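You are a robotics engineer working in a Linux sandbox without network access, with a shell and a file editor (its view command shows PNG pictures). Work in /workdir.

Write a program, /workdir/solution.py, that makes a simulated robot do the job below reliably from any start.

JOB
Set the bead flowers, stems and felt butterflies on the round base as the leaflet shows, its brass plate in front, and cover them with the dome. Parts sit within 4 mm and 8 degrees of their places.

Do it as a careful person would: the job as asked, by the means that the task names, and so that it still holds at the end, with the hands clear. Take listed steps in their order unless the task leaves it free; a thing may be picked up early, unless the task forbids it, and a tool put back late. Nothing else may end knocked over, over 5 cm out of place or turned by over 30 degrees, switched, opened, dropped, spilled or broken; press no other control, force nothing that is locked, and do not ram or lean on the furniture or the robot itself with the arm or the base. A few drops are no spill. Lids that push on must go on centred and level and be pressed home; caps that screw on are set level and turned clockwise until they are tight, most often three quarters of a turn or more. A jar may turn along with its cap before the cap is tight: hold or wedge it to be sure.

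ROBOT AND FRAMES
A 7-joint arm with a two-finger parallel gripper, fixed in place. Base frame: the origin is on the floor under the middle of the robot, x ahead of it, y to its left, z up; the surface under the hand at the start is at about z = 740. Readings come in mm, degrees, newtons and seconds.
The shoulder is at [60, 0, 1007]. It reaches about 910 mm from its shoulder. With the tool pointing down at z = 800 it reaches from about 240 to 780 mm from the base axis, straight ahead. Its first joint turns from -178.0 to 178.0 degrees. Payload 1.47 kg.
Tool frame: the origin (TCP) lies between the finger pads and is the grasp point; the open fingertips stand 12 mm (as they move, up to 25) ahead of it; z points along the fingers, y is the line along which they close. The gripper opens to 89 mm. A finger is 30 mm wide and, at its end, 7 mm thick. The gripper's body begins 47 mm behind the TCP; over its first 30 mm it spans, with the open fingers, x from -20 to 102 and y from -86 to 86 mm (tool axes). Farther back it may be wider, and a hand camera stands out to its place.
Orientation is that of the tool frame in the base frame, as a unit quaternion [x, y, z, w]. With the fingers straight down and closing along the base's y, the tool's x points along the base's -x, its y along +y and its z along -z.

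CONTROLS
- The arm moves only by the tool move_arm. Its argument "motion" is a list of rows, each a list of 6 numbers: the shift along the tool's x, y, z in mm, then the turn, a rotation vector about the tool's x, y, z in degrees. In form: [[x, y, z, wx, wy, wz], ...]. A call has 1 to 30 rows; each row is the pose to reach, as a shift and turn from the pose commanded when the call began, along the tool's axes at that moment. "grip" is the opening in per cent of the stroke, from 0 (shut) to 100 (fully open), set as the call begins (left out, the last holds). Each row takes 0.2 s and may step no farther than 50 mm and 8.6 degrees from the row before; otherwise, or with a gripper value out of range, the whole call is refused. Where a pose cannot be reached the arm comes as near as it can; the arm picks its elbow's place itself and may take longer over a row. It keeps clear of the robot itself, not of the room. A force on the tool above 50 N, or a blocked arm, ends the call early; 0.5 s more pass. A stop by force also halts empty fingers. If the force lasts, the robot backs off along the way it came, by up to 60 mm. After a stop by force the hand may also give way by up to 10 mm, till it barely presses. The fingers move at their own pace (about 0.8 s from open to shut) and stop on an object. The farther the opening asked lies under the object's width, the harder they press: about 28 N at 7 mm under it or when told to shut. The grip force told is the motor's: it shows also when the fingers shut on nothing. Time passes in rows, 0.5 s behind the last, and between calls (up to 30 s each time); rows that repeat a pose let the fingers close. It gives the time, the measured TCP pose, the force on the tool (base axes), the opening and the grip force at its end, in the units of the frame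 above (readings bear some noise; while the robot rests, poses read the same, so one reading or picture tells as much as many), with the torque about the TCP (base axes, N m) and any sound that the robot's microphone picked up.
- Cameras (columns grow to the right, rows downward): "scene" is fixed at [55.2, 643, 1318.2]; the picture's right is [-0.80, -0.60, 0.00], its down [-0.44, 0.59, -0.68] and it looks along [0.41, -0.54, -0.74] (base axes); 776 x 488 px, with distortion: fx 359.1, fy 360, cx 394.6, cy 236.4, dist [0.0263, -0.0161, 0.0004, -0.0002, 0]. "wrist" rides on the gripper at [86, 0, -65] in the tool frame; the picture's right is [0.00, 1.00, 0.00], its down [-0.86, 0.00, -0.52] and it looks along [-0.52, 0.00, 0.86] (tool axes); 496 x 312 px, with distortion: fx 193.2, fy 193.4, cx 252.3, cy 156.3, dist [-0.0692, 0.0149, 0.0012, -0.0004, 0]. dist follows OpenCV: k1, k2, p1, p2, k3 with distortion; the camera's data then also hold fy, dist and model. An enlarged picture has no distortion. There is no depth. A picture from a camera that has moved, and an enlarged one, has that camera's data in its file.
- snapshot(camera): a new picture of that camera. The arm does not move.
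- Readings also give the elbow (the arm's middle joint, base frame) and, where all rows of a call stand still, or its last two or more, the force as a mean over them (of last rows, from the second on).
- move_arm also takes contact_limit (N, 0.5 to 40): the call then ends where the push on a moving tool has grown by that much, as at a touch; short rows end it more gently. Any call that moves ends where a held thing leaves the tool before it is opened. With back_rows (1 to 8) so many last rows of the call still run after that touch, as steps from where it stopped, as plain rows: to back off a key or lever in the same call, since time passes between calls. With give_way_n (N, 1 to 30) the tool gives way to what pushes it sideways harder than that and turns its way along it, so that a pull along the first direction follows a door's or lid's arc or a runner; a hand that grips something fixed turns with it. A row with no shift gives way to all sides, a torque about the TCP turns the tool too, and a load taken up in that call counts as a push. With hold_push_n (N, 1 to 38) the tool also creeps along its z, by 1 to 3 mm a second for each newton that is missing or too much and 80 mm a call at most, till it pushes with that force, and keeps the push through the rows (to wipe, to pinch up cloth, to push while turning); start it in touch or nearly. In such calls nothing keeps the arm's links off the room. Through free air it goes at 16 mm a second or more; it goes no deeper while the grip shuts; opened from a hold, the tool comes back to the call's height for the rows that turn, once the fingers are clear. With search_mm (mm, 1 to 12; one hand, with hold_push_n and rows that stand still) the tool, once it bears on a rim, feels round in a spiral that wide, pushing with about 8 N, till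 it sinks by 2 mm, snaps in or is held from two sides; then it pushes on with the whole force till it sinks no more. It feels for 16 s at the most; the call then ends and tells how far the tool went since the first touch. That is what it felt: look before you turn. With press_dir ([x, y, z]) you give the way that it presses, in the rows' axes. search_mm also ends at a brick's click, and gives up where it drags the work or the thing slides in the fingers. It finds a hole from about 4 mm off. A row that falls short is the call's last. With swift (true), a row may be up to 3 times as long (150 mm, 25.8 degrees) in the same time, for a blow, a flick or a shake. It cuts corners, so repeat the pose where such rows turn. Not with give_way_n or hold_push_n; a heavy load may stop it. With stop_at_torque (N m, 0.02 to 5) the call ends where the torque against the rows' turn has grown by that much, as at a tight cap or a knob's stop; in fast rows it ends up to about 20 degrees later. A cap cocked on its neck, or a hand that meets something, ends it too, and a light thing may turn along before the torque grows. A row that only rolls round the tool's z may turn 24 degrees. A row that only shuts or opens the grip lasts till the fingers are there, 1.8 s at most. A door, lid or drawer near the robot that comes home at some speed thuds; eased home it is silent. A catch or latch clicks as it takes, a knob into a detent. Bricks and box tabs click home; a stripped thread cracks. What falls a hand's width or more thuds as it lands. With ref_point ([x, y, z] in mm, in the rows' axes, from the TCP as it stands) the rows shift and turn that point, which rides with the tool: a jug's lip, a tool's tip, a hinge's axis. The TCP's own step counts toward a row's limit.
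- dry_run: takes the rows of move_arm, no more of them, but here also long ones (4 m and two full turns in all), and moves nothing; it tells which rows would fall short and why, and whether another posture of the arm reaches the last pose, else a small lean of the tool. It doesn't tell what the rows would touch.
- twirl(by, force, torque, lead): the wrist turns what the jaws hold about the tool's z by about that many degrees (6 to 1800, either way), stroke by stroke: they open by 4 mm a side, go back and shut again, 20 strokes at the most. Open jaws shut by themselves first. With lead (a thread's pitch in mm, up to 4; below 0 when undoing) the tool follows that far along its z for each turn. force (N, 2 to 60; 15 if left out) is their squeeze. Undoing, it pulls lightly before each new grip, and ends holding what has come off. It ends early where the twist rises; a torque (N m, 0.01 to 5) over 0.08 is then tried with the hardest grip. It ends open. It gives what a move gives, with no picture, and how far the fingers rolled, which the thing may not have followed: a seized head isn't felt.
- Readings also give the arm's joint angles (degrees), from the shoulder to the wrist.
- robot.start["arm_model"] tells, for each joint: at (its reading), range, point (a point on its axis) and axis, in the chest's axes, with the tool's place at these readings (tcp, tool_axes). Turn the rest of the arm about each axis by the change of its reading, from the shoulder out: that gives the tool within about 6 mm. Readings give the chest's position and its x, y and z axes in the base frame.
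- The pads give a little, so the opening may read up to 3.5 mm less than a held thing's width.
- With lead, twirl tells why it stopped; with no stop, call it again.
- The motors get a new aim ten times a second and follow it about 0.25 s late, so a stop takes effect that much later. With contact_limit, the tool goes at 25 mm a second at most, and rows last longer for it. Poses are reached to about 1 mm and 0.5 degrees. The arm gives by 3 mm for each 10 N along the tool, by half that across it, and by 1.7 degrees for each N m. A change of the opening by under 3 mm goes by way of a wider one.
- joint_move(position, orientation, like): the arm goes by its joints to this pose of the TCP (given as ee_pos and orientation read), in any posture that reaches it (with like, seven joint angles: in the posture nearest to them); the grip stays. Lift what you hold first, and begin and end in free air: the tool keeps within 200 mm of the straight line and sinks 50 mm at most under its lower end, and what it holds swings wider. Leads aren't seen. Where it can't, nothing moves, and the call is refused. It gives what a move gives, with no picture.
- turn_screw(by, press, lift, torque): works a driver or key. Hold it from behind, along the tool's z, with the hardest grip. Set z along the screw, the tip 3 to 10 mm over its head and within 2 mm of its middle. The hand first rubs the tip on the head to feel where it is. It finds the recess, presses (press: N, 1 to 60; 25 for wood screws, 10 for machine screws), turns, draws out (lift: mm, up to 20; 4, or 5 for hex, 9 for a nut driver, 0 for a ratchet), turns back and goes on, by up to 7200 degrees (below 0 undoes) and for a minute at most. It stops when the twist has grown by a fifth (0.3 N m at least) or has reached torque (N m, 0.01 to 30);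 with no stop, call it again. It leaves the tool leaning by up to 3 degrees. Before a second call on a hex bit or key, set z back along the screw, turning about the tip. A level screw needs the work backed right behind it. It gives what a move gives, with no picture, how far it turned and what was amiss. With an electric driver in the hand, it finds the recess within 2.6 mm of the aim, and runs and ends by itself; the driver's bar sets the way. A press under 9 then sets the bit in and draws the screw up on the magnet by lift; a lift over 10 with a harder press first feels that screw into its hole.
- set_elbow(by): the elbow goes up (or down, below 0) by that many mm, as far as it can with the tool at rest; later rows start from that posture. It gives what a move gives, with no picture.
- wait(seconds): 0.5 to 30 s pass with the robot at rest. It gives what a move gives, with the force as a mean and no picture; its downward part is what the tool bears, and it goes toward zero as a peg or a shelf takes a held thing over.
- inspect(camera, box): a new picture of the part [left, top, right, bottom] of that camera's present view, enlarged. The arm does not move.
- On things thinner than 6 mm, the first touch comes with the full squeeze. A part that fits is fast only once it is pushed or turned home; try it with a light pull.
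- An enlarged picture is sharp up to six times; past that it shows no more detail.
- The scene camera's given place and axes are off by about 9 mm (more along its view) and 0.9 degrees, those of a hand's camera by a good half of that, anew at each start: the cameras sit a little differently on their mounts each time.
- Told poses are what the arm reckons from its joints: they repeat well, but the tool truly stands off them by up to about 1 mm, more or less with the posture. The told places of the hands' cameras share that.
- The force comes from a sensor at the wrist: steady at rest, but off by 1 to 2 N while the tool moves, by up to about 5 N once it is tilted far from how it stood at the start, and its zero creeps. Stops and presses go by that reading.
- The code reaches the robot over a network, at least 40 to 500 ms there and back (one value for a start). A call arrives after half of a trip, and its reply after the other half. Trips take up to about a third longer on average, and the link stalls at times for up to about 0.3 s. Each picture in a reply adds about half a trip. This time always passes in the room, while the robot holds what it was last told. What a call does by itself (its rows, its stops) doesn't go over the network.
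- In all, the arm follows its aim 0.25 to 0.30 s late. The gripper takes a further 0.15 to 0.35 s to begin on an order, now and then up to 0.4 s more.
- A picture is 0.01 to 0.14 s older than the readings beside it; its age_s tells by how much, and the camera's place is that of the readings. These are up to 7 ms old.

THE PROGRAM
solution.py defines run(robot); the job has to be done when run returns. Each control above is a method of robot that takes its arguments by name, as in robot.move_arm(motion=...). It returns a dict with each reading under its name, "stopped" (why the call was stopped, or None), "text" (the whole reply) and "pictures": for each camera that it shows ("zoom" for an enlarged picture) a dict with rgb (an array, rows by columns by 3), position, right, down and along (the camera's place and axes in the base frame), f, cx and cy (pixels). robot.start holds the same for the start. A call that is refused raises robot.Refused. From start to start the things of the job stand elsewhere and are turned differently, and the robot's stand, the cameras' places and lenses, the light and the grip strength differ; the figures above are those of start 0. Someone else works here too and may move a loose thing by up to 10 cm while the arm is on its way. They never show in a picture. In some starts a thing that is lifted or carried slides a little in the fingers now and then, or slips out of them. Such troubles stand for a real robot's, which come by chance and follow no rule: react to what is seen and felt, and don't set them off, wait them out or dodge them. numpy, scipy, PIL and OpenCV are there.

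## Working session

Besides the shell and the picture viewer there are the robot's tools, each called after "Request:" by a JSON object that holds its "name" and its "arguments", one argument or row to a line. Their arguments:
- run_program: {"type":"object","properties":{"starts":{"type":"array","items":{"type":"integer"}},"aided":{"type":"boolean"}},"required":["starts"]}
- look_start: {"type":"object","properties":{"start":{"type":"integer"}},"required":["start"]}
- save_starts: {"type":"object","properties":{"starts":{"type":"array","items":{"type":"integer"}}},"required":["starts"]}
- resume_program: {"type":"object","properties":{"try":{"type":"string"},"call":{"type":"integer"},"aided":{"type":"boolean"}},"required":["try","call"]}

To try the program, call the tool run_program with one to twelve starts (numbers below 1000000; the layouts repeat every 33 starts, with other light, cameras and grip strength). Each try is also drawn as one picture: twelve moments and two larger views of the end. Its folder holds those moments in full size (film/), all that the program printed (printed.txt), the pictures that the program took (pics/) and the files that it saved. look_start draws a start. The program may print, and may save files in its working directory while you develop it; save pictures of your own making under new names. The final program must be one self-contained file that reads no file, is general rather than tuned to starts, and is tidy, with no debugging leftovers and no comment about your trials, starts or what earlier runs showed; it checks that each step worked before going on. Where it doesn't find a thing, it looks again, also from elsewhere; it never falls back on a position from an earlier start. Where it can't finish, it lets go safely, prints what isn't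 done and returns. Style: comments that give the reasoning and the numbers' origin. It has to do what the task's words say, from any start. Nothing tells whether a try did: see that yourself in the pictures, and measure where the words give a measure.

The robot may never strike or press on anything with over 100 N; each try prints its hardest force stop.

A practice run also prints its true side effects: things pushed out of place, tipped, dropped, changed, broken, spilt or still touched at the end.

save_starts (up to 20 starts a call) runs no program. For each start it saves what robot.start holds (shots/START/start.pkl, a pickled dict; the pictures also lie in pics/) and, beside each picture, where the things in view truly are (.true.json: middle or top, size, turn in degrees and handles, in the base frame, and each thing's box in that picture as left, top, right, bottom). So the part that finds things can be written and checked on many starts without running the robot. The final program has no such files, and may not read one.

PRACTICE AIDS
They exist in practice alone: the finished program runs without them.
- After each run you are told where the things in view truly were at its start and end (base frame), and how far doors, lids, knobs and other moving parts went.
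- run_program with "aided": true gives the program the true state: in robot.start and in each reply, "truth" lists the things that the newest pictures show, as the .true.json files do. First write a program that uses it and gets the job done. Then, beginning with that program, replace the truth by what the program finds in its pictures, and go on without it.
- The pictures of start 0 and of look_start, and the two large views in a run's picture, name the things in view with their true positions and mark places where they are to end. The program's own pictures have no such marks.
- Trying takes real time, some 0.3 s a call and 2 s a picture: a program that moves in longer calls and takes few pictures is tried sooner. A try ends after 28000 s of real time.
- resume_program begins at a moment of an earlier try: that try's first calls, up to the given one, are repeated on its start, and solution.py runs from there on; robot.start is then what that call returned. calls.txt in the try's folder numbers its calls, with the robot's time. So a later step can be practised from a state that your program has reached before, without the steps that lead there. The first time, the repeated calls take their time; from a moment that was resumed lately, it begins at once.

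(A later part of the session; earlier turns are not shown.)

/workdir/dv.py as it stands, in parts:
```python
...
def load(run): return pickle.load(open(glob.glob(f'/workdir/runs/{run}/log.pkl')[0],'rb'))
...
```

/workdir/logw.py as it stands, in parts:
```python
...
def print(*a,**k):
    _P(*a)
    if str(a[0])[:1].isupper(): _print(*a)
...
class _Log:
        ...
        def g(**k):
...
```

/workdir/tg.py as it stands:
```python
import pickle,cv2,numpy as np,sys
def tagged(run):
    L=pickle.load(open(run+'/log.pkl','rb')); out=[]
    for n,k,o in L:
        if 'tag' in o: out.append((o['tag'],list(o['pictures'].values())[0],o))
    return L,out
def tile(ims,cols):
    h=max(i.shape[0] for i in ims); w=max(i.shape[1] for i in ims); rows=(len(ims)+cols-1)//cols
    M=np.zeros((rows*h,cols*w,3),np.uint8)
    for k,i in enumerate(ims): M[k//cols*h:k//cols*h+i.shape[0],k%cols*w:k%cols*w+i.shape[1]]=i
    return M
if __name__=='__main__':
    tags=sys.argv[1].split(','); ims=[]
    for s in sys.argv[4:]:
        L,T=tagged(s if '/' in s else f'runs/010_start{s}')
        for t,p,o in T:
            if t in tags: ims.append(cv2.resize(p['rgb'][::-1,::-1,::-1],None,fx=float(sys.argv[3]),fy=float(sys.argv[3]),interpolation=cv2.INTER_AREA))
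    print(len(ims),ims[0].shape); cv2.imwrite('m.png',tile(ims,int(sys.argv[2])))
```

```bash
cd /workdir && cat src/p4_job.py
```

```text
# ---------------------------------------------------------------------------------- grips

# Where the pads touch a kind of part (its own frame), how wide it is there, how far the fingertips reach past
# that point, where on the pad's width it lies, the fingers' opening on the way in and the lean that suits best.
# A butterfly is held by the tips of its fore wings, near the pads' front edge so that they pass the long
# stem; the lean lets the camera see its socket from behind.
Hold = namedtuple('Hold', 'point width depth offset opening lean')


def hold_of(part):
    return {'flower': Hold(22.5 * UP, 30.8, 4.7, 0, 46, 0),
            'stem': Hold(part.spot, 13.4, 5, 0, 30, 0),
            'butterfly': Hold(vec(0, 19.5, 32), 61.5, 7.5, -7, 78, 22),
            'dome': Hold(151 * UP, 28, 8, 0, 50, 0)}[part.kind]


def gripping(hold, spin, lean):
    """The tool's pose in the part's frame."""
    axes = tool_axes(spin, lean)
    return Pose(hold.point - axes @ vec(hold.offset, 0, fingertip(hold.width) - hold.depth), axes)


SOCKET_DEPTH = 11.
UPRIGHT = np.eye(3)
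SEEN = .3  # support from which a part counts as seen; other things of its colour reach about that


class Job:
    def __init__(self, robot):
        self.robot, self.arm = robot, Arm(robot)
        self.parts = leaflet_parts()
        self.base = self.board = None
        self.load = self.held = None  # the part in the fingers, and its pose in the tool frame

    # ------------------------------------------------------------------------------ finding the things

    def overhead(self, point, yaw, lean=0.):
        """A pose from which all is seen and nothing touched: the fingertips pass 20 mm over the leaflet."""
        return drawn_in(Pose(vec(point[:2], 1050), tool_axes(yaw, lean)))

    def base_guesses(self, views):
        """Places of brown discs within reach, those first that several views agree on."""
        discs = [found for view in views for found in brown_discs(view) if 300 < norm(found[1][:2]) < 850]
        return sorted((point for _, point in sorted(discs, key=first, reverse=True)),
                      key=lambda point: -sum(score for score, other in discs if norm(other - point) < 70))

    def find_base(self):
        """Goes over the likeliest discs until one has the base's holes; else turns about and looks anew."""
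        arm, tried = self.arm, []
        views = [View(picture) for picture in self.robot.start['pictures'].values()]
        arm.move(arm.pose.raised_to(max(arm.pose.p[2], 1050)), opening=OPEN)
        for azimuth in (45, 0, -45, 90, -90, None):
            for guess in [point for point in self.base_guesses(views) if all(norm(point - p) > 70 for p in tried)][:2]:
                tried.append(guess)
                arm.unfold(self.overhead(guess - 30 * heading(outward(guess)), outward(guess) - 45, -10))
                for _, point in brown_discs(arm.snapshot())[:2]:
                    match = match_holes(arm.zoom(point, 100), point, 25)
                    if match:
                        self.base = match[0]
                        return
            if azimuth is not None:
                arm.unfold(self.overhead(SHOULDER + 450 * heading(azimuth), azimuth - 45))
                views = [arm.snapshot()]
        raise Trouble('the base is nowhere to be seen')

    def calibrate(self):
        """Sees the holes from five sides, all of them above the dome's knob, and corrects the camera's mount."""
        arm, sightings = self.arm, []
        for roll, lean, height, back in ((-145, 20, 150, 100), (-75, -20, 160, -20), (140, -10, 170, 0),
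                                         (70, 15, 160, 60), (0, 0, 160, -40)):
            yaw = outward(self.base.p) - 180 - roll
            arm.move(drawn_in(Pose(self.base.p + height * UP - back * heading(yaw), tool_axes(yaw, lean))))
            view = arm.zoom(self.base.p, 85)
            match = match_holes(view, self.base.p, 25)
            if match:
                self.base = match[0]
                sightings += [(view, name, view.project(point)) for name, point in match[1].items()]
        if len(sightings) < 15:
            raise Trouble("the base's holes cannot be made out")
        arm.mount_error, self.base, misfit = calibrate(sightings, self.base)
        print('cal', arm.mount_error.round(2), self.base.p.round(2), round(self.base.yaw, 2), round(misfit, 3))  # DEV
        if misfit > .4:
            raise Trouble('the views of the base do not agree')

    def balance_white(self):
        """The felt round the base is grey; the less red half of what lies there leaves out wood and parts."""
        view = self.arm.snapshot()
        colours = view.sample(view.smooth, view.project(self.base.at(ring(125, -30, 120)))[None])[0] + 1
        redness = colours[:, 0] / colours[:, 2]
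        grey = np.median(colours[(redness <= np.percentile(redness, 70)) & (colours.min(1) > 15)], axis=0)
        self.arm.gains = self.arm.gains * grey.mean() / grey

    def on_table(self, margin):
        """Tells the points that lie over the board, or up to margin beside it but not in the leaflet."""
        def allowed(points):
            x, y, _ = np.moveaxis(self.board.inverse().at(points), -1, 0)
            return (np.abs(x) < 370 + margin) & (-165 - margin < y) & (y < 180)
        return allowed

    def stances(self, part):
        """How a part that stands may stand: on the felt, on its peg, or in the base."""
        return [(BOARD_Z + PEG_HEIGHT * (part.kind == 'butterfly'), UPRIGHT)]

    def scan(self):
        """Six enlarged pictures that cover the board, and the dome's knob over it."""
        return [self.arm.zoom(self.board.at([x, y, z]), 130) for x in (-250, 0, 250) for y, z in ((-75, 30), (75, 60))]

    def survey(self):
        """Finds the board, and where the parts stand, from above the base."""
        out = outward(self.base.p)
        self.arm.move(self.overhead(self.base.p + 20 * heading(out), out + 180, -8))
        self.balance_white()
        view = self.arm.snapshot()
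        self.board = find_board(view, self.base)
        if not self.board or support(FELT, self.board, view) < .35:
            raise Trouble('the board cannot be made out')
        views = self.scan()
        found = [(score, pose, part) for part in self.parts
                 for score, pose in search(part, views, self.stances(part), self.board.p, 420, self.on_table(30))]
        # The surest first: a weaker find in the same place is a likeness in colour only.
        for score, pose, part in sorted(found, key=first, reverse=True):
            if score > .8 * SEEN and not part.pose and not self.taken(pose.at(part.spot)):
                part.pose = pose
                print('survey', part, round(score, 2), pose.p.round(1))  # DEV

    def taken(self, point):
        return any(part.pose and norm(part.pose.at(part.spot) - point) < part.radius + 10 for part in self.parts)

    # ------------------------------------------------------------------------------ moving about

    def room(self, without=None):
        return Room(self.board, self.base, [part for part in self.parts if part not in (without, self.load)])

    def clearance(self, room, tool, opening):
        gaps = [room.hand_gap(tool, opening), room.hand_headroom(tool, opening)]
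        if self.load:
            pose = tool @ self.held
            gaps += [room.part_gap(self.load, pose), room.headroom(pose.at(body(self.load)))]
        return min(gaps)

    def travel(self, goal, opening=None):
        """Up, across and down; across at the least height that leaves 15 mm to everything."""
        arm, room = self.arm, self.room()
        widest = max(opening or 0, arm.opening)

        def clear(start, end, least):
            rows = sum(arm.way(start, end, 100, 50), [])
            return all(self.clearance(room, pose, widest) > least for pose in rows)

        at_ends = min(self.clearance(room, pose, widest) for pose in (arm.pose, goal))
        if norm(goal.p - arm.pose.p) < 120 and clear(arm.pose, goal, min(at_ends - 1, 15)):
            return arm.move(goal, opening=opening)
        for height in np.arange(max(arm.pose.p[2], goal.p[2]), 1130, 12):
            start, end = drawn_in(arm.pose.raised_to(height)), drawn_in(goal.raised_to(height))
            if clear(start, end, 15):
                break
        else:
            raise Trouble('there is no clear way')
        for stop in (start, end, goal):
            if not arm.near(stop, 1):
                arm.move(stop, opening=opening if stop is end else None)
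        if opening and abs(opening - arm.opening) > 3:
            arm.grip(opening)

    def cost(self, room, tool, opening, rise, sink=0.):
        """Price of working at a pose that the hand comes down to from rise mm above; infinite if it cannot."""
        if not (reachable(tool) and reachable(tool.shifted(rise * UP))) or room.hand_headroom(tool, opening) < .8 - sink:
            return np.inf
        least = min(room.hand_gap(tool.shifted(up * UP), opening) for up in (0, 20, 45))
        # Room to spare counts up to 15 mm; the last joint is kept off its ends.
        return np.inf if least < 1 else 12 / min(least, 15) + max(abs(posture(tool)[1]) - 150, 0) / 30

    def place_of(self, part, spin=0.):
        """The part's pose in the finished display; spin turns the parts that are round."""
        if part.kind == 'dome':
            origin = -LEDGE_DROP * UP
        elif part.kind == 'butterfly':
            origin, spin = HOLES[part.stem.name] + (STEM_LENGTHS[part.stem.name] - HOLE_DEPTH - SOCKET_DEPTH) * UP, 0
        else:
            origin = HOLES[part.name] - HOLE_DEPTH * UP
        return self.base @ Pose(origin, rz(spin))

    def best_place(self, part, held):
        """(cost, pose of the part) of the best turn in which the part, so held, can be set."""
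        room, opening = self.room(part), hold_of(part).width + 10
        rise = 125 if part.kind == 'dome' else 30
        options = []
        for spin in range(0, 1 if part.kind == 'butterfly' else 360, 15):
            place = self.place_of(part, spin)
            tool = place @ held.inverse()
            # A part may be let go 4 mm short of its seat.
            options.append((self.cost(room, tool, opening, rise, 4) + abs(posture(tool)[1] - self.arm.roll) / 400, place))
        return min(options, key=first)

    def best_grip(self, part):
        """The tool's pose in the part's frame that suits both the taking and the setting."""
        hold, room, best = hold_of(part), self.room(part), (np.inf, None)
        spins = (90, 270) if part.kind == 'butterfly' else np.arange(0, 360, 15) - part.pose.yaw
        for lean in sorted(hold.lean + np.arange(-48, 49, 6), key=lambda lean: abs(lean - hold.lean)):
            for spin in spins:
                price = abs(lean - hold.lean) / 12 + 3 * (part.kind == 'butterfly' and spin != 90)
                if price >= best[0]:
                    continue
                grip = gripping(hold, spin, lean)
                tool = part.pose @ grip
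                price += self.cost(room, tool, hold.opening, 25) + abs(posture(tool)[1] - self.arm.roll) / 400
                if price < best[0]:
                    best = min(best, (price + self.best_place(part, grip.inverse())[0], grip), key=first)
        if best[1] is None:
            raise Trouble(f'the hand has no room to take {part}')
        print('grip', part, round(best[0], 2), round(tool_yaw((part.pose @ best[1]).R)), round(180 - best[1].tilt))  # DEV
        return best[1]

    # ------------------------------------------------------------------------------ taking a part

    def close_up(self, part, pose, margin):
        """Enlarged picture of the part at that pose, with margin mm all round."""
        points = pose.at(part.points)
        sight = unit(points.mean(0) - (self.arm.pose @ MOUNT).p)
        middle = (points.min(0) + points.max(0)) / 2
        return self.arm.zoom(middle, np.linalg.norm(np.cross(points - middle, sight), axis=1).max() + margin)

    def see(self, part, view):
        """Updates the pose of a part that stands about where it was; tells whether the view shows it there."""
        _, pose = best_shift(part, part.pose, view, 12)
        pose = fit(part.shape, pose, [view], (3, 3, 0, 1, 1, 5 * (part.kind == 'butterfly')))
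        score = support(part.shape, pose, view)
        print('see', part, round(score, 2), pose.p.round(1), round(pose.tilt, 1))  # DEV
        if score > SEEN:
            part.pose = pose
        return score > SEEN

    def look_for(self, part):
        """Searches from where the hand is, then from above the board's middle and its two ends."""
        out = self.board.yaw + 90
        last, part.pose = part.pose, None
        for x in (None, 0, -200, 200):
            if x is not None:
                self.travel(self.overhead(self.board.at([x, 60, 0]), out + 180 + x / 10, -8), OPEN)
                views = self.scan()
            elif last:
                views = [self.arm.snapshot()]
            else:
                continue
            for score, pose in search(part, views, self.stances(part), self.board.p, 520, self.on_table(130)):
                if score > SEEN and not self.taken(pose.at(part.spot)):
                    part.pose = pose
                    print('found', part, round(score, 2), pose.p.round(1))  # DEV
                    return
        raise Trouble(f'{part} is nowhere to be seen')

    def approach(self, part):
        """Brings the open fingers round the part, which is seen from above and once more from there."""
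        arm, hold = self.arm, hold_of(part)
        for _ in range(4):
            if not part.pose:
                self.look_for(part)
            grip, planned = self.best_grip(part), part.pose
            tool = part.pose @ grip
            # The first look is a steep one, so that it and the second fix the part's height between them.
            self.travel(drawn_in(tool.shifted(55 * UP + 25 * heading(tool_yaw(tool.R)))), hold.opening)
            above = self.close_up(part, part.pose, 18)
            if not self.see(part, above):
                self.look_for(part)
            elif norm(part.pose.p - planned.p) < 8:
                break
        else:
            raise Trouble(f'{part} does not stay where it was seen')
        tool = part.pose @ grip
        arm.move(tool.shifted(28 * UP))
        arm.move(tool, speed=25, contact_limit=4)
        beside = self.close_up(part, part.pose, 6)
        part.pose = fit(part.shape, part.pose, [above, beside], (2, 2, 2, 2, 2, 3 * (part.kind == 'butterfly')), reach=3)
        print('two', part, round(support(part.shape, part.pose, beside), 2), part.pose.p.round(2), round(part.pose.tilt, 1), round(part.pose.yaw, 1))  # DEV
        if support(part.shape, part.pose, beside) < SEEN:
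            raise Trouble(f'{part} is not between the fingers')
        arm.move(Pose((part.pose @ grip).p, (part.pose @ grip).R if part.kind == 'butterfly' else tool.R))

    def measure_held(self, view, along, down):
        """Updates the held part's pose; it may have shifted by so many mm along the pads and downward."""
        part, tool = self.load, view.tool
        pose, butterfly = tool @ self.held, part.kind == 'butterfly'
        frame = Pose(pose.at(hold_of(part).point), rz(tool_yaw(tool.R)))
        pitch = .3 if part.kind == 'dome' else 3
        pose = fit(part.shape, pose, [view], (along, .7, down, pitch / 2, pitch, 2 * butterfly), 3, frame)
        score = support(part.shape, pose, view)
        print('held', part, round(score, 2), 'moved', (frame.R.T @ (pose.p - (tool @ self.held).p)).round(2), 'rot', (frame.R.T @ rotvec(pose.R @ (tool @ self.held).R.T)).round(1))  # DEV
        if score < .8 * SEEN:
            raise Trouble(f'{part} is not seen in the fingers')
        self.held = tool.inverse() @ pose

    def pick(self, part):
        arm, hold = self.arm, hold_of(part)
        self.approach(part)
        arm.grip(0)
        if not hold.width - 5 < arm.opening < hold.width + 2.5:
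            raise Trouble(f'the fingers shut to {arm.opening} mm on {part}, which is {hold.width} mm wide')
        view = self.close_up(part, part.pose, 6)
        self.load, self.held = part, view.tool.inverse() @ part.pose
        self.measure_held(view, 1.5, .2)
        # Slowly and straight up, out of the rack or off the peg.
        arm.move(arm.pose.shifted(22 * UP), speed=25)

    # ------------------------------------------------------------------------------ setting a part

    def track_base(self):
        """Looks whether the base still stands where it did, and follows it if not."""
        view = self.arm.zoom(self.base.p, 115)
        pose = fit(BASE, self.base, [view], (2, 2, 0, 0, 0, 1.5))
        print('base', round(support(BASE, pose, view), 2), (pose.p - self.base.p).round(1), round(pose.yaw - self.base.yaw, 1))  # DEV
        if support(BASE, pose, view) < .25:
            raise Trouble('the base is not where it was')
        if norm(pose.p - self.base.p) > 1.5 or abs(wrap(pose.yaw - self.base.yaw)) > 2:
            self.base = pose
        return view

    def see_hole(self, name, view):
        """Shifts the base's pose so that the hole lies where the view shows it."""
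        expected = self.base.at(HOLES[name])
        points, score = hole_map(view, expected, 9)
        score *= np.linalg.norm(points - expected, axis=-1) < 3.5
        if score.max() < .15:
            raise Trouble('the hole is not seen where it should be')
        shift = hole_centre(view, points[np.unravel_index(score.argmax(), score.shape)]) - expected
        print('hole', name, round(float(score.max()), 2), shift.round(2))  # DEV
        self.base = self.base.shifted(shift)

    def measure_stem(self, stem, views):
        """A stem has play in its hole, so its lean is fitted, about the middle of the part in the hole."""
        place = self.place_of(stem)
        pose = stem.pose if norm(stem.pose.p - place.p) < 2 else place
        stem.pose = fit(stem.shape, pose, views, (.5, .5, .3, 3, 3, 0), 4, Pose(place.p + 8 * UP, UPRIGHT))
        score = support(stem.shape, stem.pose, views[-1])
        print('stem', stem, round(score, 2), (stem.pose.at(stem.spot) - place.at(stem.spot)).round(2))  # DEV
        return score

    def bring(self, pose, **options):
        """Moves the held part to the pose."""
        return self.arm.go(pose @ self.held.inverse(), **options)

    def lower(self, top, bottom):
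        """Lowers the held part from over top to bottom (poses) and tells how many mm are left to go.

        The first 6 mm, where rim may meet rim, go at 5 mm/s, since a stop takes effect 0.3 s late.
        """
        tool = self.held.inverse()
        rows = [top.shifted(-down * UP) @ tool for down in np.arange(-2, 4.1)]
        if not self.arm.send(rows, contact_limit=3):
            self.bring(bottom, speed=12, contact_limit=6)
        return (self.arm.pose @ self.held).p[2] - bottom.p[2]

    def insert(self, part):
        """Sets a flower or stem in its hole, or a butterfly on its stem."""
        arm, stem = self.arm, part.stem
        depth = SOCKET_DEPTH if stem else HOLE_DEPTH
        price, place = self.best_place(part, self.held)
        if price == np.inf:
            raise Trouble(f'the hand has no room to set {part}')
        spin = place.yaw - self.base.yaw

        def mouth():
            """The part's pose as it is about to go in."""
            place = self.place_of(part, spin)
            return Pose(stem.pose.at(STEM_LENGTHS[stem.name] * UP) if stem else place.p + depth * UP, place.R)

        self.travel(drawn_in(mouth().shifted(55 * UP) @ self.held.inverse()))
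        views = [self.track_base()]
        if stem:
            views = [self.close_up(stem, stem.pose, 10)]
            if self.measure_stem(stem, views) < .6 * SEEN:
                stem.done = False
                raise Trouble(f'{stem} is not seen in its hole')
        for attempt in range(4):
            self.travel(mouth().shifted(10 * UP) @ self.held.inverse())
            points = np.r_[(arm.pose @ self.held).at(part.points), mouth().at(ring(8, -22 if stem else 0))]
            view = arm.zoom((points.min(0) + points.max(0)) / 2, .42 * np.ptp(points[:, 2]) + 16)
            self.measure_held(view, .3, 1.5)
            if stem:
                self.measure_stem(stem, views + [view])
            else:
                self.see_hole(part.name, view)
            self.bring(mouth().shifted(3 * UP))
            seat = self.place_of(part, spin)
            short = max(.6, .8 - self.room().hand_headroom(seat @ self.held.inverse(), arm.opening))
            left = self.lower(mouth(), seat.shifted(short * UP))
            print('lower', part, attempt, round(left, 2), arm.force)  # DEV
            if left < depth / 2:
                part.pose = arm.pose @ self.held
                return self.let_go()
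        raise Trouble(f'{part} does not go in')

    def let_go(self):
        """Opens a little, and rises straight until the fingers are over the part."""
        arm = self.arm
        self.load = self.held = None
        arm.grip(arm.opening + 10)
        arm.move(arm.pose.shifted(25 * UP), speed=40)

    def cover(self, dome):
        """Lowers the dome over the butterflies, which leave it 19 mm all round, onto the base's ledge."""
        arm = self.arm
        price, place = self.best_place(dome, self.held)
        if price == np.inf:
            raise Trouble('the arm cannot bring the dome over the base')
        spin = place.yaw - self.base.yaw
        self.travel(place.shifted(130 * UP) @ self.held.inverse())
        self.track_base()
        self.measure_held(self.close_up(dome, arm.pose @ self.held, 8), .3, 1.5)
        place = self.place_of(dome, spin)
        self.bring(place.shifted(125 * UP))
        if self.bring(place.shifted(13 * UP), speed=25, contact_limit=3):
            raise Trouble('the dome met something on its way down')
        self.bring(place.shifted(-3 * UP), speed=6, contact_limit=3)
        dome.pose = arm.pose @ self.held
        print('dome down', (dome.pose.p - place.p).round(1), arm.force)  # DEV
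        self.let_go()

    def check(self, part):
        """Looks at a part that has been let go: (how far it is off its place in mm, and in degrees)."""
        arm, place = self.arm, self.place_of(part, part.pose.yaw - self.base.yaw)
        views = [self.close_up(part, place, 12)]
        self.travel(drawn_in(arm.pose.shifted(35 * UP + 40 * heading(tool_yaw(arm.pose.R)))))
        views.append(self.close_up(part, place, 12))
        tilt = dict(flower=2, stem=3, butterfly=4, dome=.3)[part.kind]
        part.pose = fit(part.shape, place, views, (2, 2, 2, tilt, tilt, 4 * (part.kind == 'butterfly')), 6)
        score = min(support(part.shape, part.pose, view) for view in views)
        print('check', part, round(score, 2), (part.pose.at(part.spot) - place.at(part.spot)).round(1), rotvec(part.pose.R @ place.R.T).round(1))  # DEV
        if score < .7 * SEEN:
            part.pose = None
            raise Trouble(f'{part} is not seen in its place')
        return norm(part.pose.at(part.spot) - place.at(part.spot)), norm(rotvec(part.pose.R @ place.R.T))

    # ------------------------------------------------------------------------------ the whole

    def set_part(self, part):
        self.pick(part)
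        self.cover(part) if part.kind == 'dome' else self.insert(part)
        self.check(part)
        part.done = True

    def work(self):
        self.find_base()
        self.calibrate()
        self.survey()
        for part in self.parts:
            self.set_part(part)
        self.travel(self.overhead(self.base.p, self.board.yaw + 270, -8))


def run(robot):
    try:
        Job(robot).work()
    except Trouble as trouble:
        print('Not done:', trouble)
```

```bash
cd /workdir && cat logw.py tr.sh vf.py dv.py; ls runs
```

```text
import pickle as _pk, time as _tm, os as _os, traceback as _tb
import builtins as _b
_print=_b.print
_F=open('trace.txt','w')
def _P(*a,**k):
    _print(*a,file=_F); _F.flush()
def print(*a,**k):
    _P(*a)
    if str(a[0])[:1].isupper(): _print(*a)
_NAMES=dict(red='red bead flower',yellow='yellow bead flower',pink='pink bead flower',short='short brass stem',medium='medium brass stem',long='long brass stem',orange='orange felt butterfly',blue='blue felt butterfly',purple='purple felt butterfly',dome='clear display dome',base='round walnut base')
class _Log:
    """development only: records every reply"""
    def __init__(s,r):
        s._r=r; s.start=r.start; s.Refused=r.Refused; s.L=[('start',{},r.start)]; s.fits=[]
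    def __getattr__(s,n):
        f=getattr(s._r,n)
        def g(**k):
            o=f(**k); s.L.append((n,k,o)); i=len(s.L)-1
            for p in o.get('pictures',{}).values(): p['call']=i
            if n=='move_arm': o=dict(o); s.L[-1]=(n,k,dict(o,pictures={}))
            if n not in('snapshot','inspect','dry_run'):
                _P(f"  [{i}] {n[:4]} {len(k.get('motion',[]))} t={o['time']} p={o['ee_pos']} F={o['contact_force']} w={o['gripper_width']} j={[round(x) for x in o['joint angles']]}",*[f'{a}={b if not isinstance(b,float) else round(b,1)}' for a,b in k.items() if a not in('motion','position','orientation','like')],o['stopped'] or '')
                if o['stopped'] and 'contact_limit' not in k: _P('     TEXT',o['text'][:400].replace('\n',' | '))
            else: _P(f'  [{i}] pic')
            return o
        return g
    def save(s):
        _pk.dump(s.L,open('log.pkl','wb')); _pk.dump(s.fits,open('fits.pkl','wb'))
_vi=View.__init__
def _vinit(self,picture,*a,**k):
    _vi(self,picture,*a,**k); self.call=picture.get('call',0); self.args=(a,k)
View.__init__=_vinit
_fit=fit
def fit(shape,pose,views,*a,**k):
    out=_fit(shape,pose,views,*a,**k)
    import sys
    who=sys._getframe(1).f_code.co_name
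    _R.fits.append((who,[tuple(p) for p in shape],tuple(pose),tuple(out),[(v.call,v.args) for v in views]))
    return out
_run=run
def run(robot):
    global _R
    _R=r=_Log(robot)
    try: _run(r)
    except Exception: _P(_tb.format_exc()); raise
    finally: r.save()
#!/bin/bash
# tr.sh run [pattern]: the program's notes, plus stops
cd /workdir/runs; grep -E "^[a-zA-Z]|stopped|TEXT|Error|File" $1*/trace.txt | grep -v "^survey" | cut -c1-170
"""vf.py run who-filter first last : overlays of fits"""
from dv import *
run=glob.glob(f'runs/{sys.argv[1]}*')[0]; L=pickle.load(open(run+'/log.pkl','rb')); F=pickle.load(open(run+'/fits.pkl','rb')); ims={}
a,b=int(sys.argv[3]),int(sys.argv[4]); sc=float(sys.argv[5]) if len(sys.argv)>5 else 1.
for who,shape,p0,p1,views in F:
    if sys.argv[2]!='all' and who not in sys.argv[2].split(','): continue
    for call,(args,kw) in views:
        if a<=call<=b: ims.setdefault(call,[args,[],who])[1].append(([Piece(*p) for p in shape],Pose(*p1)))
out=[draw(View(pic(L[c][2]),*args),items[-3:],sc,None,f'{c} {who}') for c,(args,items,who) in sorted(ims.items())]
print(len(out)); cv2.imwrite('m.png',tile(out[:16],min(4 if sc<=1 else 3,len(out))))
"""dev helpers: load the source parts into one namespace"""
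import pickle,glob,sys,time
exec(''.join(open(f).read() for f in sorted(glob.glob('/workdir/src/p[1-3]*.py'))))
from tg import tile
NAMES=dict(red='red bead flower',yellow='yellow bead flower',pink='pink bead flower',short='short brass stem',medium='medium brass stem',long='long brass stem',orange='orange felt butterfly',blue='blue felt butterfly',purple='purple felt butterfly',dome='clear display dome',base='round walnut base',board='grey bead board')
def load(run): return pickle.load(open(glob.glob(f'/workdir/runs/{run}/log.pkl')[0],'rb'))
def pic(o): return o['pictures'].get('zoom') or o['pictures']['wrist']
def truth(L,upto=None):
    T={}
    for n,k,o in L[:upto]:
        for t in o.get('truth') or []: T[t['name']]=t
    return {k:T[v] for k,v in NAMES.items() if v in T}
def bgr(rgb,gamma=1.): return (255*np.clip(rgb/255.,0,1)**gamma).astype(np.uint8)[...,::-1].copy()
LEN=dict(short=51.5,medium=75.5,long=99.5); BEAD=dict(short='green',medium='white',long='black')
SH={**{k:flower_shape(k) for k in('red','yellow','pink')},**{k:stem_shape(LEN[k],BEAD[k]) for k in LEN},**{k:butterfly_shape(k) for k in('blue','purple','orange')},'dome':KNOB,'base':BASE,'board':FELT}
def tpose(t,k): return Pose(vec(t['centre'][:2],{'base':780,'board':750}.get(k,t['foot_top_z'][0])),rz(t['yaw']))
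def draw(view,items,scale=1,crop=None,text=''):
    im=cv2.resize(bgr(view.rgb*110/max(np.median(view.rgb),20),.8),None,fx=scale,fy=scale,interpolation=cv2.INTER_CUBIC); A=[]
    for shape,pose,*col in items:
        for l in outlines(shape,pose,view):
            for p in l.pixels: q=(p+.5)*scale-.5; A.append(q); cv2.circle(im,(int(q[0]*8),int(q[1]*8)),6,col[0] if col else (0,255,0),-1,cv2.LINE_AA,3)
    if crop and A:
        c=(np.min(A,0)+np.max(A,0))/2; im=cv2.getRectSubPix(im,crop,tuple(np.round(c)))
    im=im[::-1,::-1].copy(); cv2.putText(im,text,(2,12),0,.4,(0,255,255)); return im
002_start1
004_start4
005_start0
006_start0
007_start0
007_start5
007_start8
008_start5
009_start5
010_start10
010_start11
010_start15
010_start2
010_start20
010_start3
011_start0
012_start5
```

View /workdir/start0/pics/000_scene.png

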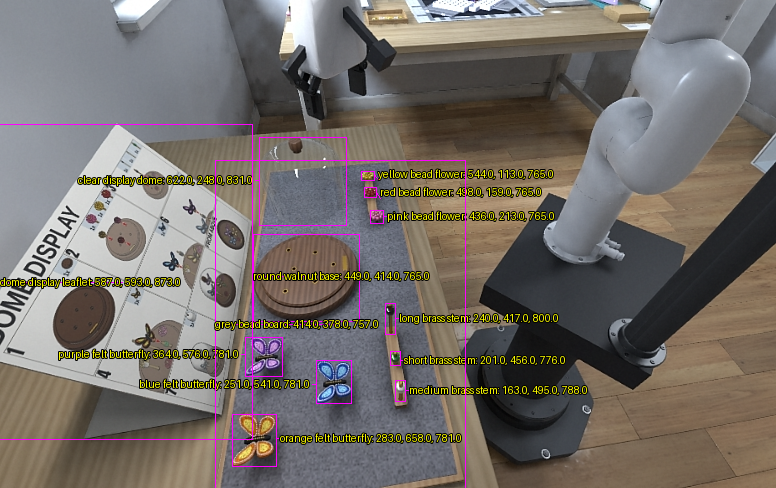

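```bash
cd /workdir && awk '/grip the orange/,0' runs/012_start5/trace.txt | cut -c1-220; ls runs/012_start5; tail -30 runs/012_start5/printed.txt
```

```text
grip the orange butterfly 3.94 45 22
  [176] move 18 t=275.7 p=[333.7, 508.4, 926.2] F=[0.6, 0.5, -0.1] w=77.6 j=[39, 31, 36, 87, -29, 75, -49] grip=87.8 
  [177] move 18 t=279.9 p=[271.2, 646.3, 925.3] F=[0.6, 0.1, -0.3] w=77.6 j=[39, 40, 48, 87, -51, 54, -123] grip=87.8 
  [178] move 5 t=281.6 p=[269.5, 645.3, 860.9] F=[0.3, 0.7, -0.5] w=77.6 j=[41, 44, 44, 90, -56, 47, -118] 
  [179] pic
see the orange butterfly 0.84 [247.7 621.8 764. ] 0.2
  [180] move 4 t=283.3 p=[253.7, 627.3, 833.5] F=[0.5, 0.7, -0.3] w=77.6 j=[41, 42, 42, 97, -59, 43, -112] 
  [181] move 8 t=285.5 p=[253.2, 627.5, 806.0] F=[0.1, 0.1, -0.4] w=77.6 j=[42, 45, 40, 97, -62, 41, -109] contact_limit=4 
  [182] pic
two the orange butterfly 0.82 [247.57 621.97 764.44] 0.8 -45.0
  [183] move 2 t=286.9 p=[253.4, 627.4, 806.1] F=[0.4, 0.3, -0.2] w=77.6 j=[42, 44, 40, 97, -62, 40, -109] 
  [184] move 1 t=288.9 p=[253.3, 627.4, 806.2] F=[0.3, 0.4, -0.4] w=61.6 j=[42, 44, 40, 97, -62, 40, -109] grip=0.0 
  [185] pic
held the orange butterfly 0.81 moved [ 0.4  -0.06 -0.36] rot [-0.4 -0.7 -0.2]
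  [186] move 7 t=291.2 p=[252.8, 627.5, 828.7] F=[0.4, 0.3, -0.7] w=61.6 j=[41, 42, 41, 97, -60, 42, -111] 
  [187] move 5 t=292.9 p=[253.0, 627.4, 914.2] F=[0.4, 0.7, -0.4] w=61.6 j=[38, 35, 48, 95, -51, 49, -118] 
  [188] move 13 t=296.2 p=[431.5, 344.5, 913.7] F=[0.6, 0.1, -0.9] w=61.6 j=[-50, 17, 92, 134, -32, 29, -160] 
  [189] pic
base 0.65 [ 0.8 -0.2 -0. ] 0.2
  [190] pic
stem the short stem 0.43 [0.18 0.11 0.39]
  [191] move 4 t=298.2 p=[432.2, 344.9, 869.1] F=[0.5, 0.4, -0.6] w=61.6 j=[-33, 19, 73, 135, -40, 23, -153] 
  [192] pic
held the orange butterfly 0.81 moved [-0.1   0.05 -0.09] rot [0.  0.4 0.1]
stem the short stem 0.51 [0.32 0.   0.35]
  [193] move 2 t=299.5 p=[432.2, 344.8, 862.0] F=[0.3, 0.6, -0.1] w=61.6 j=[-30, 19, 70, 136, -43, 20, -152] 
  [194] move 7 t=301.6 p=[432.4, 344.6, 854.8] F=[0.4, 0.8, -0.8] w=61.6 j=[-28, 20, 67, 136, -44, 20, -150] contact_limit=3 
  [195] move 5 t=303.3 p=[432.4, 344.8, 848.0] F=[0.4, 0.7, -0.5] w=61.6 j=[-26, 20, 65, 136, -46, 19, -149] contact_limit=6 
lower the orange butterfly 0 0.0 [ 0.4  0.7 -0.5]
  [196] move 1 t=304.5 p=[432.5, 344.8, 848.0] F=[0.3, 0.8, -0.4] w=72.2 j=[-26, 20, 65, 136, -46, 19, -149] grip=80.6 
  [197] move 6 t=306.4 p=[432.7, 345.1, 872.7] F=[0.4, 0.6, -0.7] w=72.2 j=[-34, 18, 75, 135, -40, 22, -154] 
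  [198] pic
  [199] move 4 t=308.1 p=[431.9, 344.9, 907.7] F=[0.3, 0.2, -0.2] w=72.2 j=[-47, 18, 90, 134, -36, 27, -157] 
  [200] move 4 t=309.6 p=[460.4, 373.4, 907.0] F=[0.4, 0.5, -0.9] w=72.2 j=[-28, 22, 72, 126, -37, 30, -156] 
  [201] pic
check the orange butterfly 0.84 [ 0.5  0.6 -0.9] [ 0.6 -0.5 -0.1]
grip the blue butterfly 2.91 45 22
  [202] move 11 t=312.8 p=[238.1, 527.7, 907.2] F=[0.4, 0.2, -0.3] w=78.0 j=[14, 20, 63, 120, -47, 39, -118] grip=87.8 
  [203] move 4 t=314.3 p=[238.3, 528.0, 859.9] F=[0.8, 0.6, -0.4] w=78.0 j=[20, 25, 56, 121, -57, 36, -110] 
  [204] pic
see the blue butterfly 0.83 [215.5 505.2 764. ] 0.2
  [205] move 4 t=316.0 p=[221.4, 510.4, 833.4] F=[0.2, 0.6, -0.5] w=78.0 j=[22, 25, 53, 126, -62, 32, -104] 
  [206] move 8 t=318.3 p=[221.6, 510.4, 805.2] F=[0.4, 0.1, -0.6] w=78.0 j=[26, 28, 49, 125, -68, 31, -99] contact_limit=4 
  [207] pic
two the blue butterfly 0.82 [215.66 505.52 763.94] 0.8 -45.0
  [208] move 2 t=319.6 p=[221.5, 510.3, 805.3] F=[0.1, 0.2, -0.6] w=78.0 j=[26, 28, 48, 125, -69, 32, -98] 
  [209] move 1 t=321.4 p=[221.0, 510.3, 805.4] F=[0.2, 0.4, -0.8] w=61.6 j=[27, 28, 48, 125, -69, 32, -97] grip=0.0 
  [210] pic
held the blue butterfly 0.83 moved [ 0.9   0.71 -0.49] rot [ 1.1 -1.3 -0.6]
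  [211] move 7 t=323.7 p=[221.3, 510.3, 827.0] F=[0.4, 0.1, -0.9] w=61.6 j=[24, 25, 51, 126, -64, 32, -102] 
  [212] move 6 t=325.7 p=[221.0, 510.4, 937.4] F=[0.6, 0.1, -0.7] w=61.6 j=[6, 9, 71, 124, -34, 38, -124] 
  [213] move 9 t=328.1 p=[380.8, 395.6, 938.2] F=[0.5, 0.4, -0.3] w=61.6 j=[-6, -5, 58, 133, 1, 29, -175] 
  [214] pic
base 0.62 [-0.1 -0.8 -0. ] -0.8
  [215] pic
stem the medium stem 0.66 [0.05 0.21 0.43]
  [216] move 4 t=330.1 p=[380.5, 395.9, 892.4] F=[0.3, 0.3, -0.6] w=61.6 j=[-6, 4, 58, 135, -17, 23, -161] 
  [217] pic
held the blue butterfly 0.84 moved [-0.14 -0.05 -0.04] rot [-0.1  0.3 -0.1]
stem the medium stem 0.88 [0.05 0.24 0.46]
  [218] move 2 t=331.4 p=[380.5, 395.8, 885.7] F=[0.1, 0.3, -0.5] w=61.6 j=[-6, 6, 56, 135, -20, 23, -158] 
  [219] move 7 t=333.6 p=[381.1, 396.5, 881.1] F=[0.4, 0.5, 0.3] w=61.6 j=[-5, 7, 55, 135, -23, 22, -156] contact_limit=3 stopped in row 7: the force on the tool changed by as much as was asked; the commanded pose now li
lower the blue butterfly 0 9.37 [0.4 0.5 0.3]
  [220] move 2 t=334.7 p=[380.1, 394.9, 892.7] F=[0.6, 0.5, -0.6] w=61.6 j=[-7, 4, 58, 135, -17, 22, -161] 
  [221] pic
held the blue butterfly 0.84 moved [ 0.03 -0.01 -0.02] rot [0.1 0.  0.2]
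stem the medium stem 0.89 [-0.01  0.14  0.47]
  [222] move 2 t=336.0 p=[380.1, 395.0, 885.2] F=[0.2, 0.1, -0.6] w=61.6 j=[-6, 6, 56, 136, -21, 22, -158] 
  [223] move 7 t=338.3 p=[380.6, 395.9, 880.9] F=[0.5, 0.1, 0.1] w=61.6 j=[-5, 7, 55, 135, -24, 22, -156] contact_limit=3 stopped in row 7: the force on the tool changed by as much as was asked; the commanded pose now li
lower the blue butterfly 1 9.09 [0.5 0.1 0.1]
  [224] move 2 t=339.3 p=[379.9, 394.1, 892.2] F=[0.2, 0.3, -0.6] w=61.6 j=[-8, 4, 58, 136, -16, 22, -162] 
  [225] pic
held the blue butterfly 0.84 moved [0.02 0.02 0.01] rot [-0.   0.  -0.1]
stem the medium stem 0.87 [-0.08  0.18  0.46]
  [226] move 2 t=340.7 p=[380.1, 395.5, 885.7] F=[0.3, 0.4, -0.6] w=61.6 j=[-6, 6, 57, 136, -20, 22, -159] 
  [227] move 7 t=343.1 p=[380.6, 395.0, 881.0] F=[0.3, 0.3, 0.2] w=61.6 j=[-6, 7, 56, 136, -22, 21, -157] contact_limit=3 stopped in row 7: the force on the tool changed by as much as was asked; the commanded pose now li
lower the blue butterfly 2 9.23 [0.3 0.3 0.2]
  [228] move 2 t=344.2 p=[380.0, 395.9, 892.5] F=[0.1, 0.2, -0.6] w=61.6 j=[-7, 4, 58, 135, -18, 23, -160] 
  [229] pic
held the blue butterfly 0.84 moved [ 0.02 -0.01 -0.01] rot [-0.  0. -0.]
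stem the medium stem 0.88 [-0.14  0.24  0.45]
  [230] move 2 t=345.5 p=[379.9, 395.5, 885.4] F=[0.0, 0.5, -0.3] w=61.6 j=[-6, 6, 57, 135, -21, 22, -158] 
  [231] move 7 t=347.8 p=[380.5, 395.9, 880.9] F=[0.5, 0.4, -0.4] w=61.6 j=[-5, 7, 56, 135, -24, 22, -156] contact_limit=3 stopped in row 7: the force on the tool changed by as much as was asked; the commanded pose now l
lower the blue butterfly 3 9.1 [ 0.5  0.4 -0.4]
Not done: the blue butterfly does not go in
calls.txt
film
film.png
fits.pkl
log.pkl
pics
printed.txt
solution.py
trace.txt
Not done: the blue butterfly does not go in
```

```bash
cd /workdir && cat > t9.py <<'E'
from dv import *
L=load('012*')
for c in (179,182,185,192,198,201,204,207,210,215,217,221,225,229):
    o=L[c][2]
    print(c,[(t['name'][:8],t['centre'],t['yaw'],t.get('tilt'),t['foot_top_z']) for t in o.get('truth',[]) if any(s in t['name'] for s in (('orange','short') if c<202 else ('blue','medium')))])
print(L[229][2]['truth'][0])
E
python t9.py; python vf.py 012 all 229 229 2.2
```

```text
179 [('short br', [427.0, 340.0, 790.0], -63.0, 0, [764.0, 816.0]), ('orange f', [247.0, 622.0, 781.0], -45.0, 0, [764.0, 798.0])]
182 [('short br', [427.0, 340.0, 790.0], -63.0, 0, [764.0, 816.0]), ('orange f', [247.0, 622.0, 781.0], -45.0, 0, [764.0, 798.0])]
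185 [('short br', [427.0, 340.0, 790.0], -63.0, 0, [764.0, 816.0]), ('orange f', [248.0, 622.0, 781.0], -45.0, 0, [764.0, 799.0])]
192 [('short br', [427.0, 340.0, 790.0], -63.0, 0, [764.0, 816.0]), ('orange f', [426.0, 339.0, 844.0], -45.0, 2, [826.0, 862.0])]
198 [('short br', [427.0, 340.0, 790.0], -63.0, 0, [764.0, 816.0]), ('orange f', [427.0, 340.0, 822.0], -45.0, 0, [805.0, 839.0])]
201 [('short br', [427.0, 340.0, 790.0], -63.0, 0, [764.0, 816.0]), ('orange f', [427.0, 340.0, 822.0], -45.0, 0, [805.0, 839.0])]
204 [('medium b', [376.0, 391.0, 802.0], -79.0, 0, [764.0, 840.0]), ('blue fel', [216.0, 506.0, 781.0], -45.0, 0, [764.0, 798.0])]
207 [('medium b', [376.0, 391.0, 802.0], -79.0, 0, [764.0, 840.0]), ('blue fel', [216.0, 506.0, 781.0], -45.0, 0, [764.0, 798.0])]
210 [('medium b', [376.0, 391.0, 802.0], -79.0, 0, [764.0, 840.0]), ('blue fel', [215.0, 505.0, 781.0], -46.0, 1, [763.0, 799.0])]
215 [('medium b', [376.0, 391.0, 802.0], -79.0, 0, [764.0, 840.0]), ('blue fel', [374.0, 390.0, 914.0], -45.0, 1, [896.0, 932.0])]
217 [('medium b', [376.0, 391.0, 802.0], -79.0, 0, [764.0, 840.0]), ('blue fel', [374.0, 390.0, 869.0], -45.0, 2, [851.0, 887.0])]
221 [('medium b', [376.0, 391.0, 802.0], -79.0, 0, [764.0, 840.0]), ('blue fel', [374.0, 389.0, 869.0], -45.0, 1, [851.0, 887.0])]
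225 [('medium b', [376.0, 391.0, 802.0], -79.0, 0, [764.0, 840.0]), ('blue fel', [374.0, 388.0, 868.0], -45.0, 1, [850.0, 886.0])]
229 [('medium b', [376.0, 391.0, 802.0], -79.0, 0, [764.0, 840.0]), ('blue fel', [374.0, 390.0, 869.0], -45.0, 1, [851.0, 887.0])]
{'name': 'round walnut base', 'centre': [414.0, 378.0, 765.0], 'size': [200.0, 200.0, 30.0], 'yaw': -45.0, 'tilt': 0, 'foot_top_z': [750.0, 780.0]}
1
```

View /workdir/m.png

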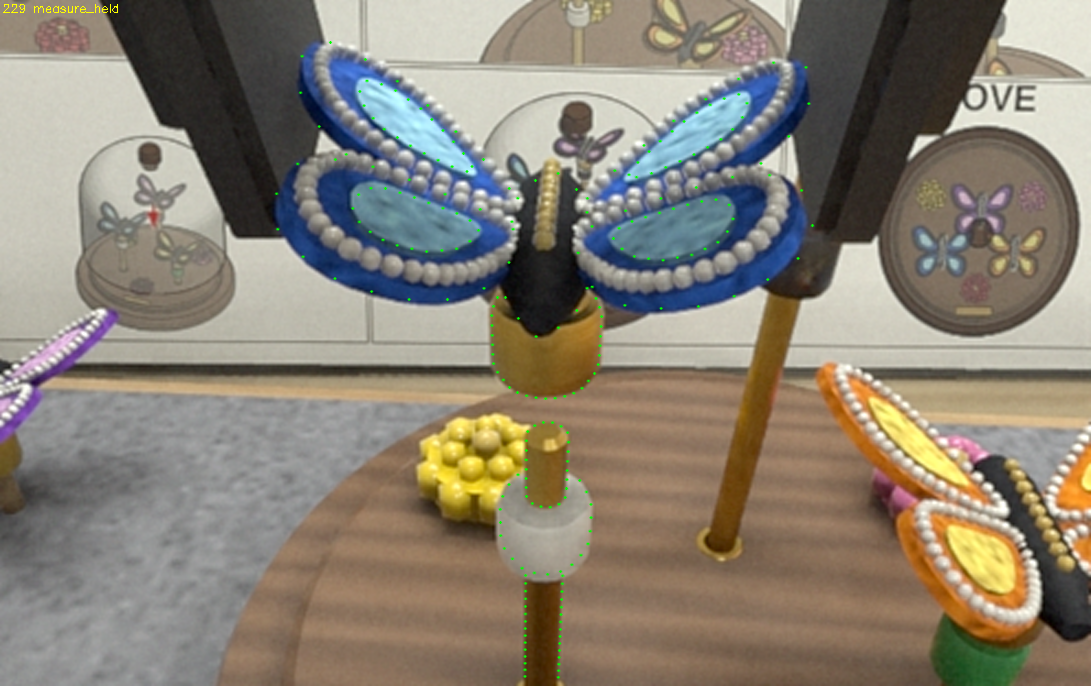

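```bash
cd /workdir && cat > t10.py <<'E'
import json,glob,numpy as np
for s in range(23):
    T={}
    for f in glob.glob(f'shots/{s}/**/*.true.json',recursive=True):
        d=json.load(open(f))
        d=d if isinstance(d,list) else d.get('things',d)
        for t in d: T[t['name']]=t
    b=T.get('round walnut base'); g=T.get('grey bead board')
    if not(b and g): print(s,list(T)); continue
    c=np.array(b['centre'][:2]); gc=np.array(g['centre'][:2]); a=np.radians(g['yaw']); R=np.array([[np.cos(a),-np.sin(a)],[np.sin(a),np.cos(a)]])
    az=np.degrees(np.arctan2(c[1],c[0]))
    print(s,'base',c,'yaw',b['yaw'],'board',g['yaw'],'rel',b['yaw']-g['yaw'],'front-to-robot',round(b['yaw']+90-az),'uv',(R.T@(c-gc)).round(), [(n.split()[0],t['yaw']-g['yaw']) for n,t in T.items() if 'butterfly' in n], [ (n.split()[0],t.get('tilt')) for n,t in T.items() if t.get('tilt',0)>2 and 'leaflet' not in n])
E
python t10.py
```

```text
0 base [449. 414.] yaw -45.0 board -45.0 rel 0.0 front-to-robot 2 uv [-1. 50.] [('orange', 0.0), ('blue', 0.0), ('purple', 0.0)] []
1 ['round walnut base', 'red bead flower', 'yellow bead flower', 'pink bead flower', 'short brass stem', 'orange felt butterfly', 'medium brass stem', 'blue felt butterfly', 'long brass stem', 'purple felt butterfly', 'clear display dome']
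2 ['round walnut base', 'red bead flower', 'yellow bead flower', 'pink bead flower', 'short brass stem', 'orange felt butterfly', 'medium brass stem', 'blue felt butterfly', 'long brass stem', 'purple felt butterfly', 'clear display dome']
3 base [449. 343.] yaw -45.0 board -45.0 rel 0.0 front-to-robot 8 uv [ 0. 49.] [('orange', 0.0), ('blue', 0.0), ('purple', 0.0)] []
4 ['round walnut base', 'red bead flower', 'yellow bead flower', 'pink bead flower', 'short brass stem', 'orange felt butterfly', 'medium brass stem', 'blue felt butterfly', 'long brass stem', 'purple felt butterfly', 'clear display dome']
5 base [414. 378.] yaw -45.0 board -45.0 rel 0.0 front-to-robot 3 uv [ 1. 50.] [('orange', 0.0), ('blue', 0.0), ('purple', 0.0)] []
6 base [414. 378.] yaw -45.0 board -45.0 rel 0.0 front-to-robot 3 uv [ 1. 50.] [('orange', 0.0), ('blue', 0.0), ('purple', 0.0)] []
7 base [520. 414.] yaw -45.0 board -45.0 rel 0.0 front-to-robot 6 uv [ 0. 51.] [('orange', 0.0), ('blue', 0.0), ('purple', 0.0)] []
8 base [387. 437.] yaw -146.0 board -45.0 rel -101.0 front-to-robot -104 uv [-10.  23.] [('orange', 0.0), ('blue', 0.0), ('purple', 0.0)] []
9 ['round walnut base', 'red bead flower', 'yellow bead flower', 'pink bead flower', 'short brass stem', 'orange felt butterfly', 'medium brass stem', 'blue felt butterfly', 'long brass stem', 'purple felt butterfly', 'clear display dome']
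10 base [378. 414.] yaw -45.0 board -45.0 rel 0.0 front-to-robot -3 uv [-1. 50.] [('orange', 0.0), ('blue', 0.0), ('purple', 0.0)] []
11 ['round walnut base', 'red bead flower', 'yellow bead flower', 'pink bead flower', 'short brass stem', 'orange felt butterfly', 'medium brass stem', 'blue felt butterfly', 'long brass stem', 'purple felt butterfly', 'clear display dome']
12 base [484. 520.] yaw -45.0 board -45.0 rel 0.0 front-to-robot -2 uv [-1. 50.] [('orange', 0.0), ('blue', 0.0), ('purple', 0.0)] []
13 base [484. 449.] yaw -45.0 board -45.0 rel 0.0 front-to-robot 2 uv [ 0. 49.] [('orange', 0.0), ('blue', 0.0), ('purple', 0.0)] []
14 base [393. 375.] yaw 137.0 board -45.0 rel 182.0 front-to-robot 183 uv [-13. -17.] [('orange', 0.0), ('blue', 0.0), ('purple', 0.0)] []
15 base [520. 343.] yaw -45.0 board -45.0 rel 0.0 front-to-robot 12 uv [ 1. 50.] [('orange', 0.0), ('blue', 0.0), ('purple', 0.0)] []
16 ['round walnut base', 'red bead flower', 'yellow bead flower', 'pink bead flower', 'short brass stem', 'orange felt butterfly', 'medium brass stem', 'blue felt butterfly', 'long brass stem', 'purple felt butterfly', 'clear display dome']
17 base [414. 449.] yaw -45.0 board -45.0 rel 0.0 front-to-robot -2 uv [ 1. 50.] [('orange', 0.0), ('blue', 0.0), ('purple', 0.0)] []
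18 ['round walnut base', 'red bead flower', 'yellow bead flower', 'pink bead flower', 'short brass stem', 'orange felt butterfly', 'medium brass stem', 'blue felt butterfly', 'long brass stem', 'purple felt butterfly', 'clear display dome']
19 base [425. 399.] yaw -39.0 board -44.0 rel 5.0 front-to-robot 8 uv [-11. -17.] [('orange', 0.0), ('blue', 0.0), ('purple', 0.0)] []
20 base [449. 414.] yaw -45.0 board -45.0 rel 0.0 front-to-robot 2 uv [-1. 50.] [('orange', 0.0), ('blue', 0.0), ('purple', 0.0)] []
21 base [414. 449.] yaw -45.0 board -45.0 rel 0.0 front-to-robot -2 uv [ 1. 50.] [('orange', 0.0), ('blue', 0.0), ('purple', 0.0)] []
22 base [555. 378.] yaw -45.0 board -45.0 rel 0.0 front-to-robot 11 uv [ 0. 49.] [('orange', 0.0), ('blue', 0.0), ('purple', 0.0)] []
```

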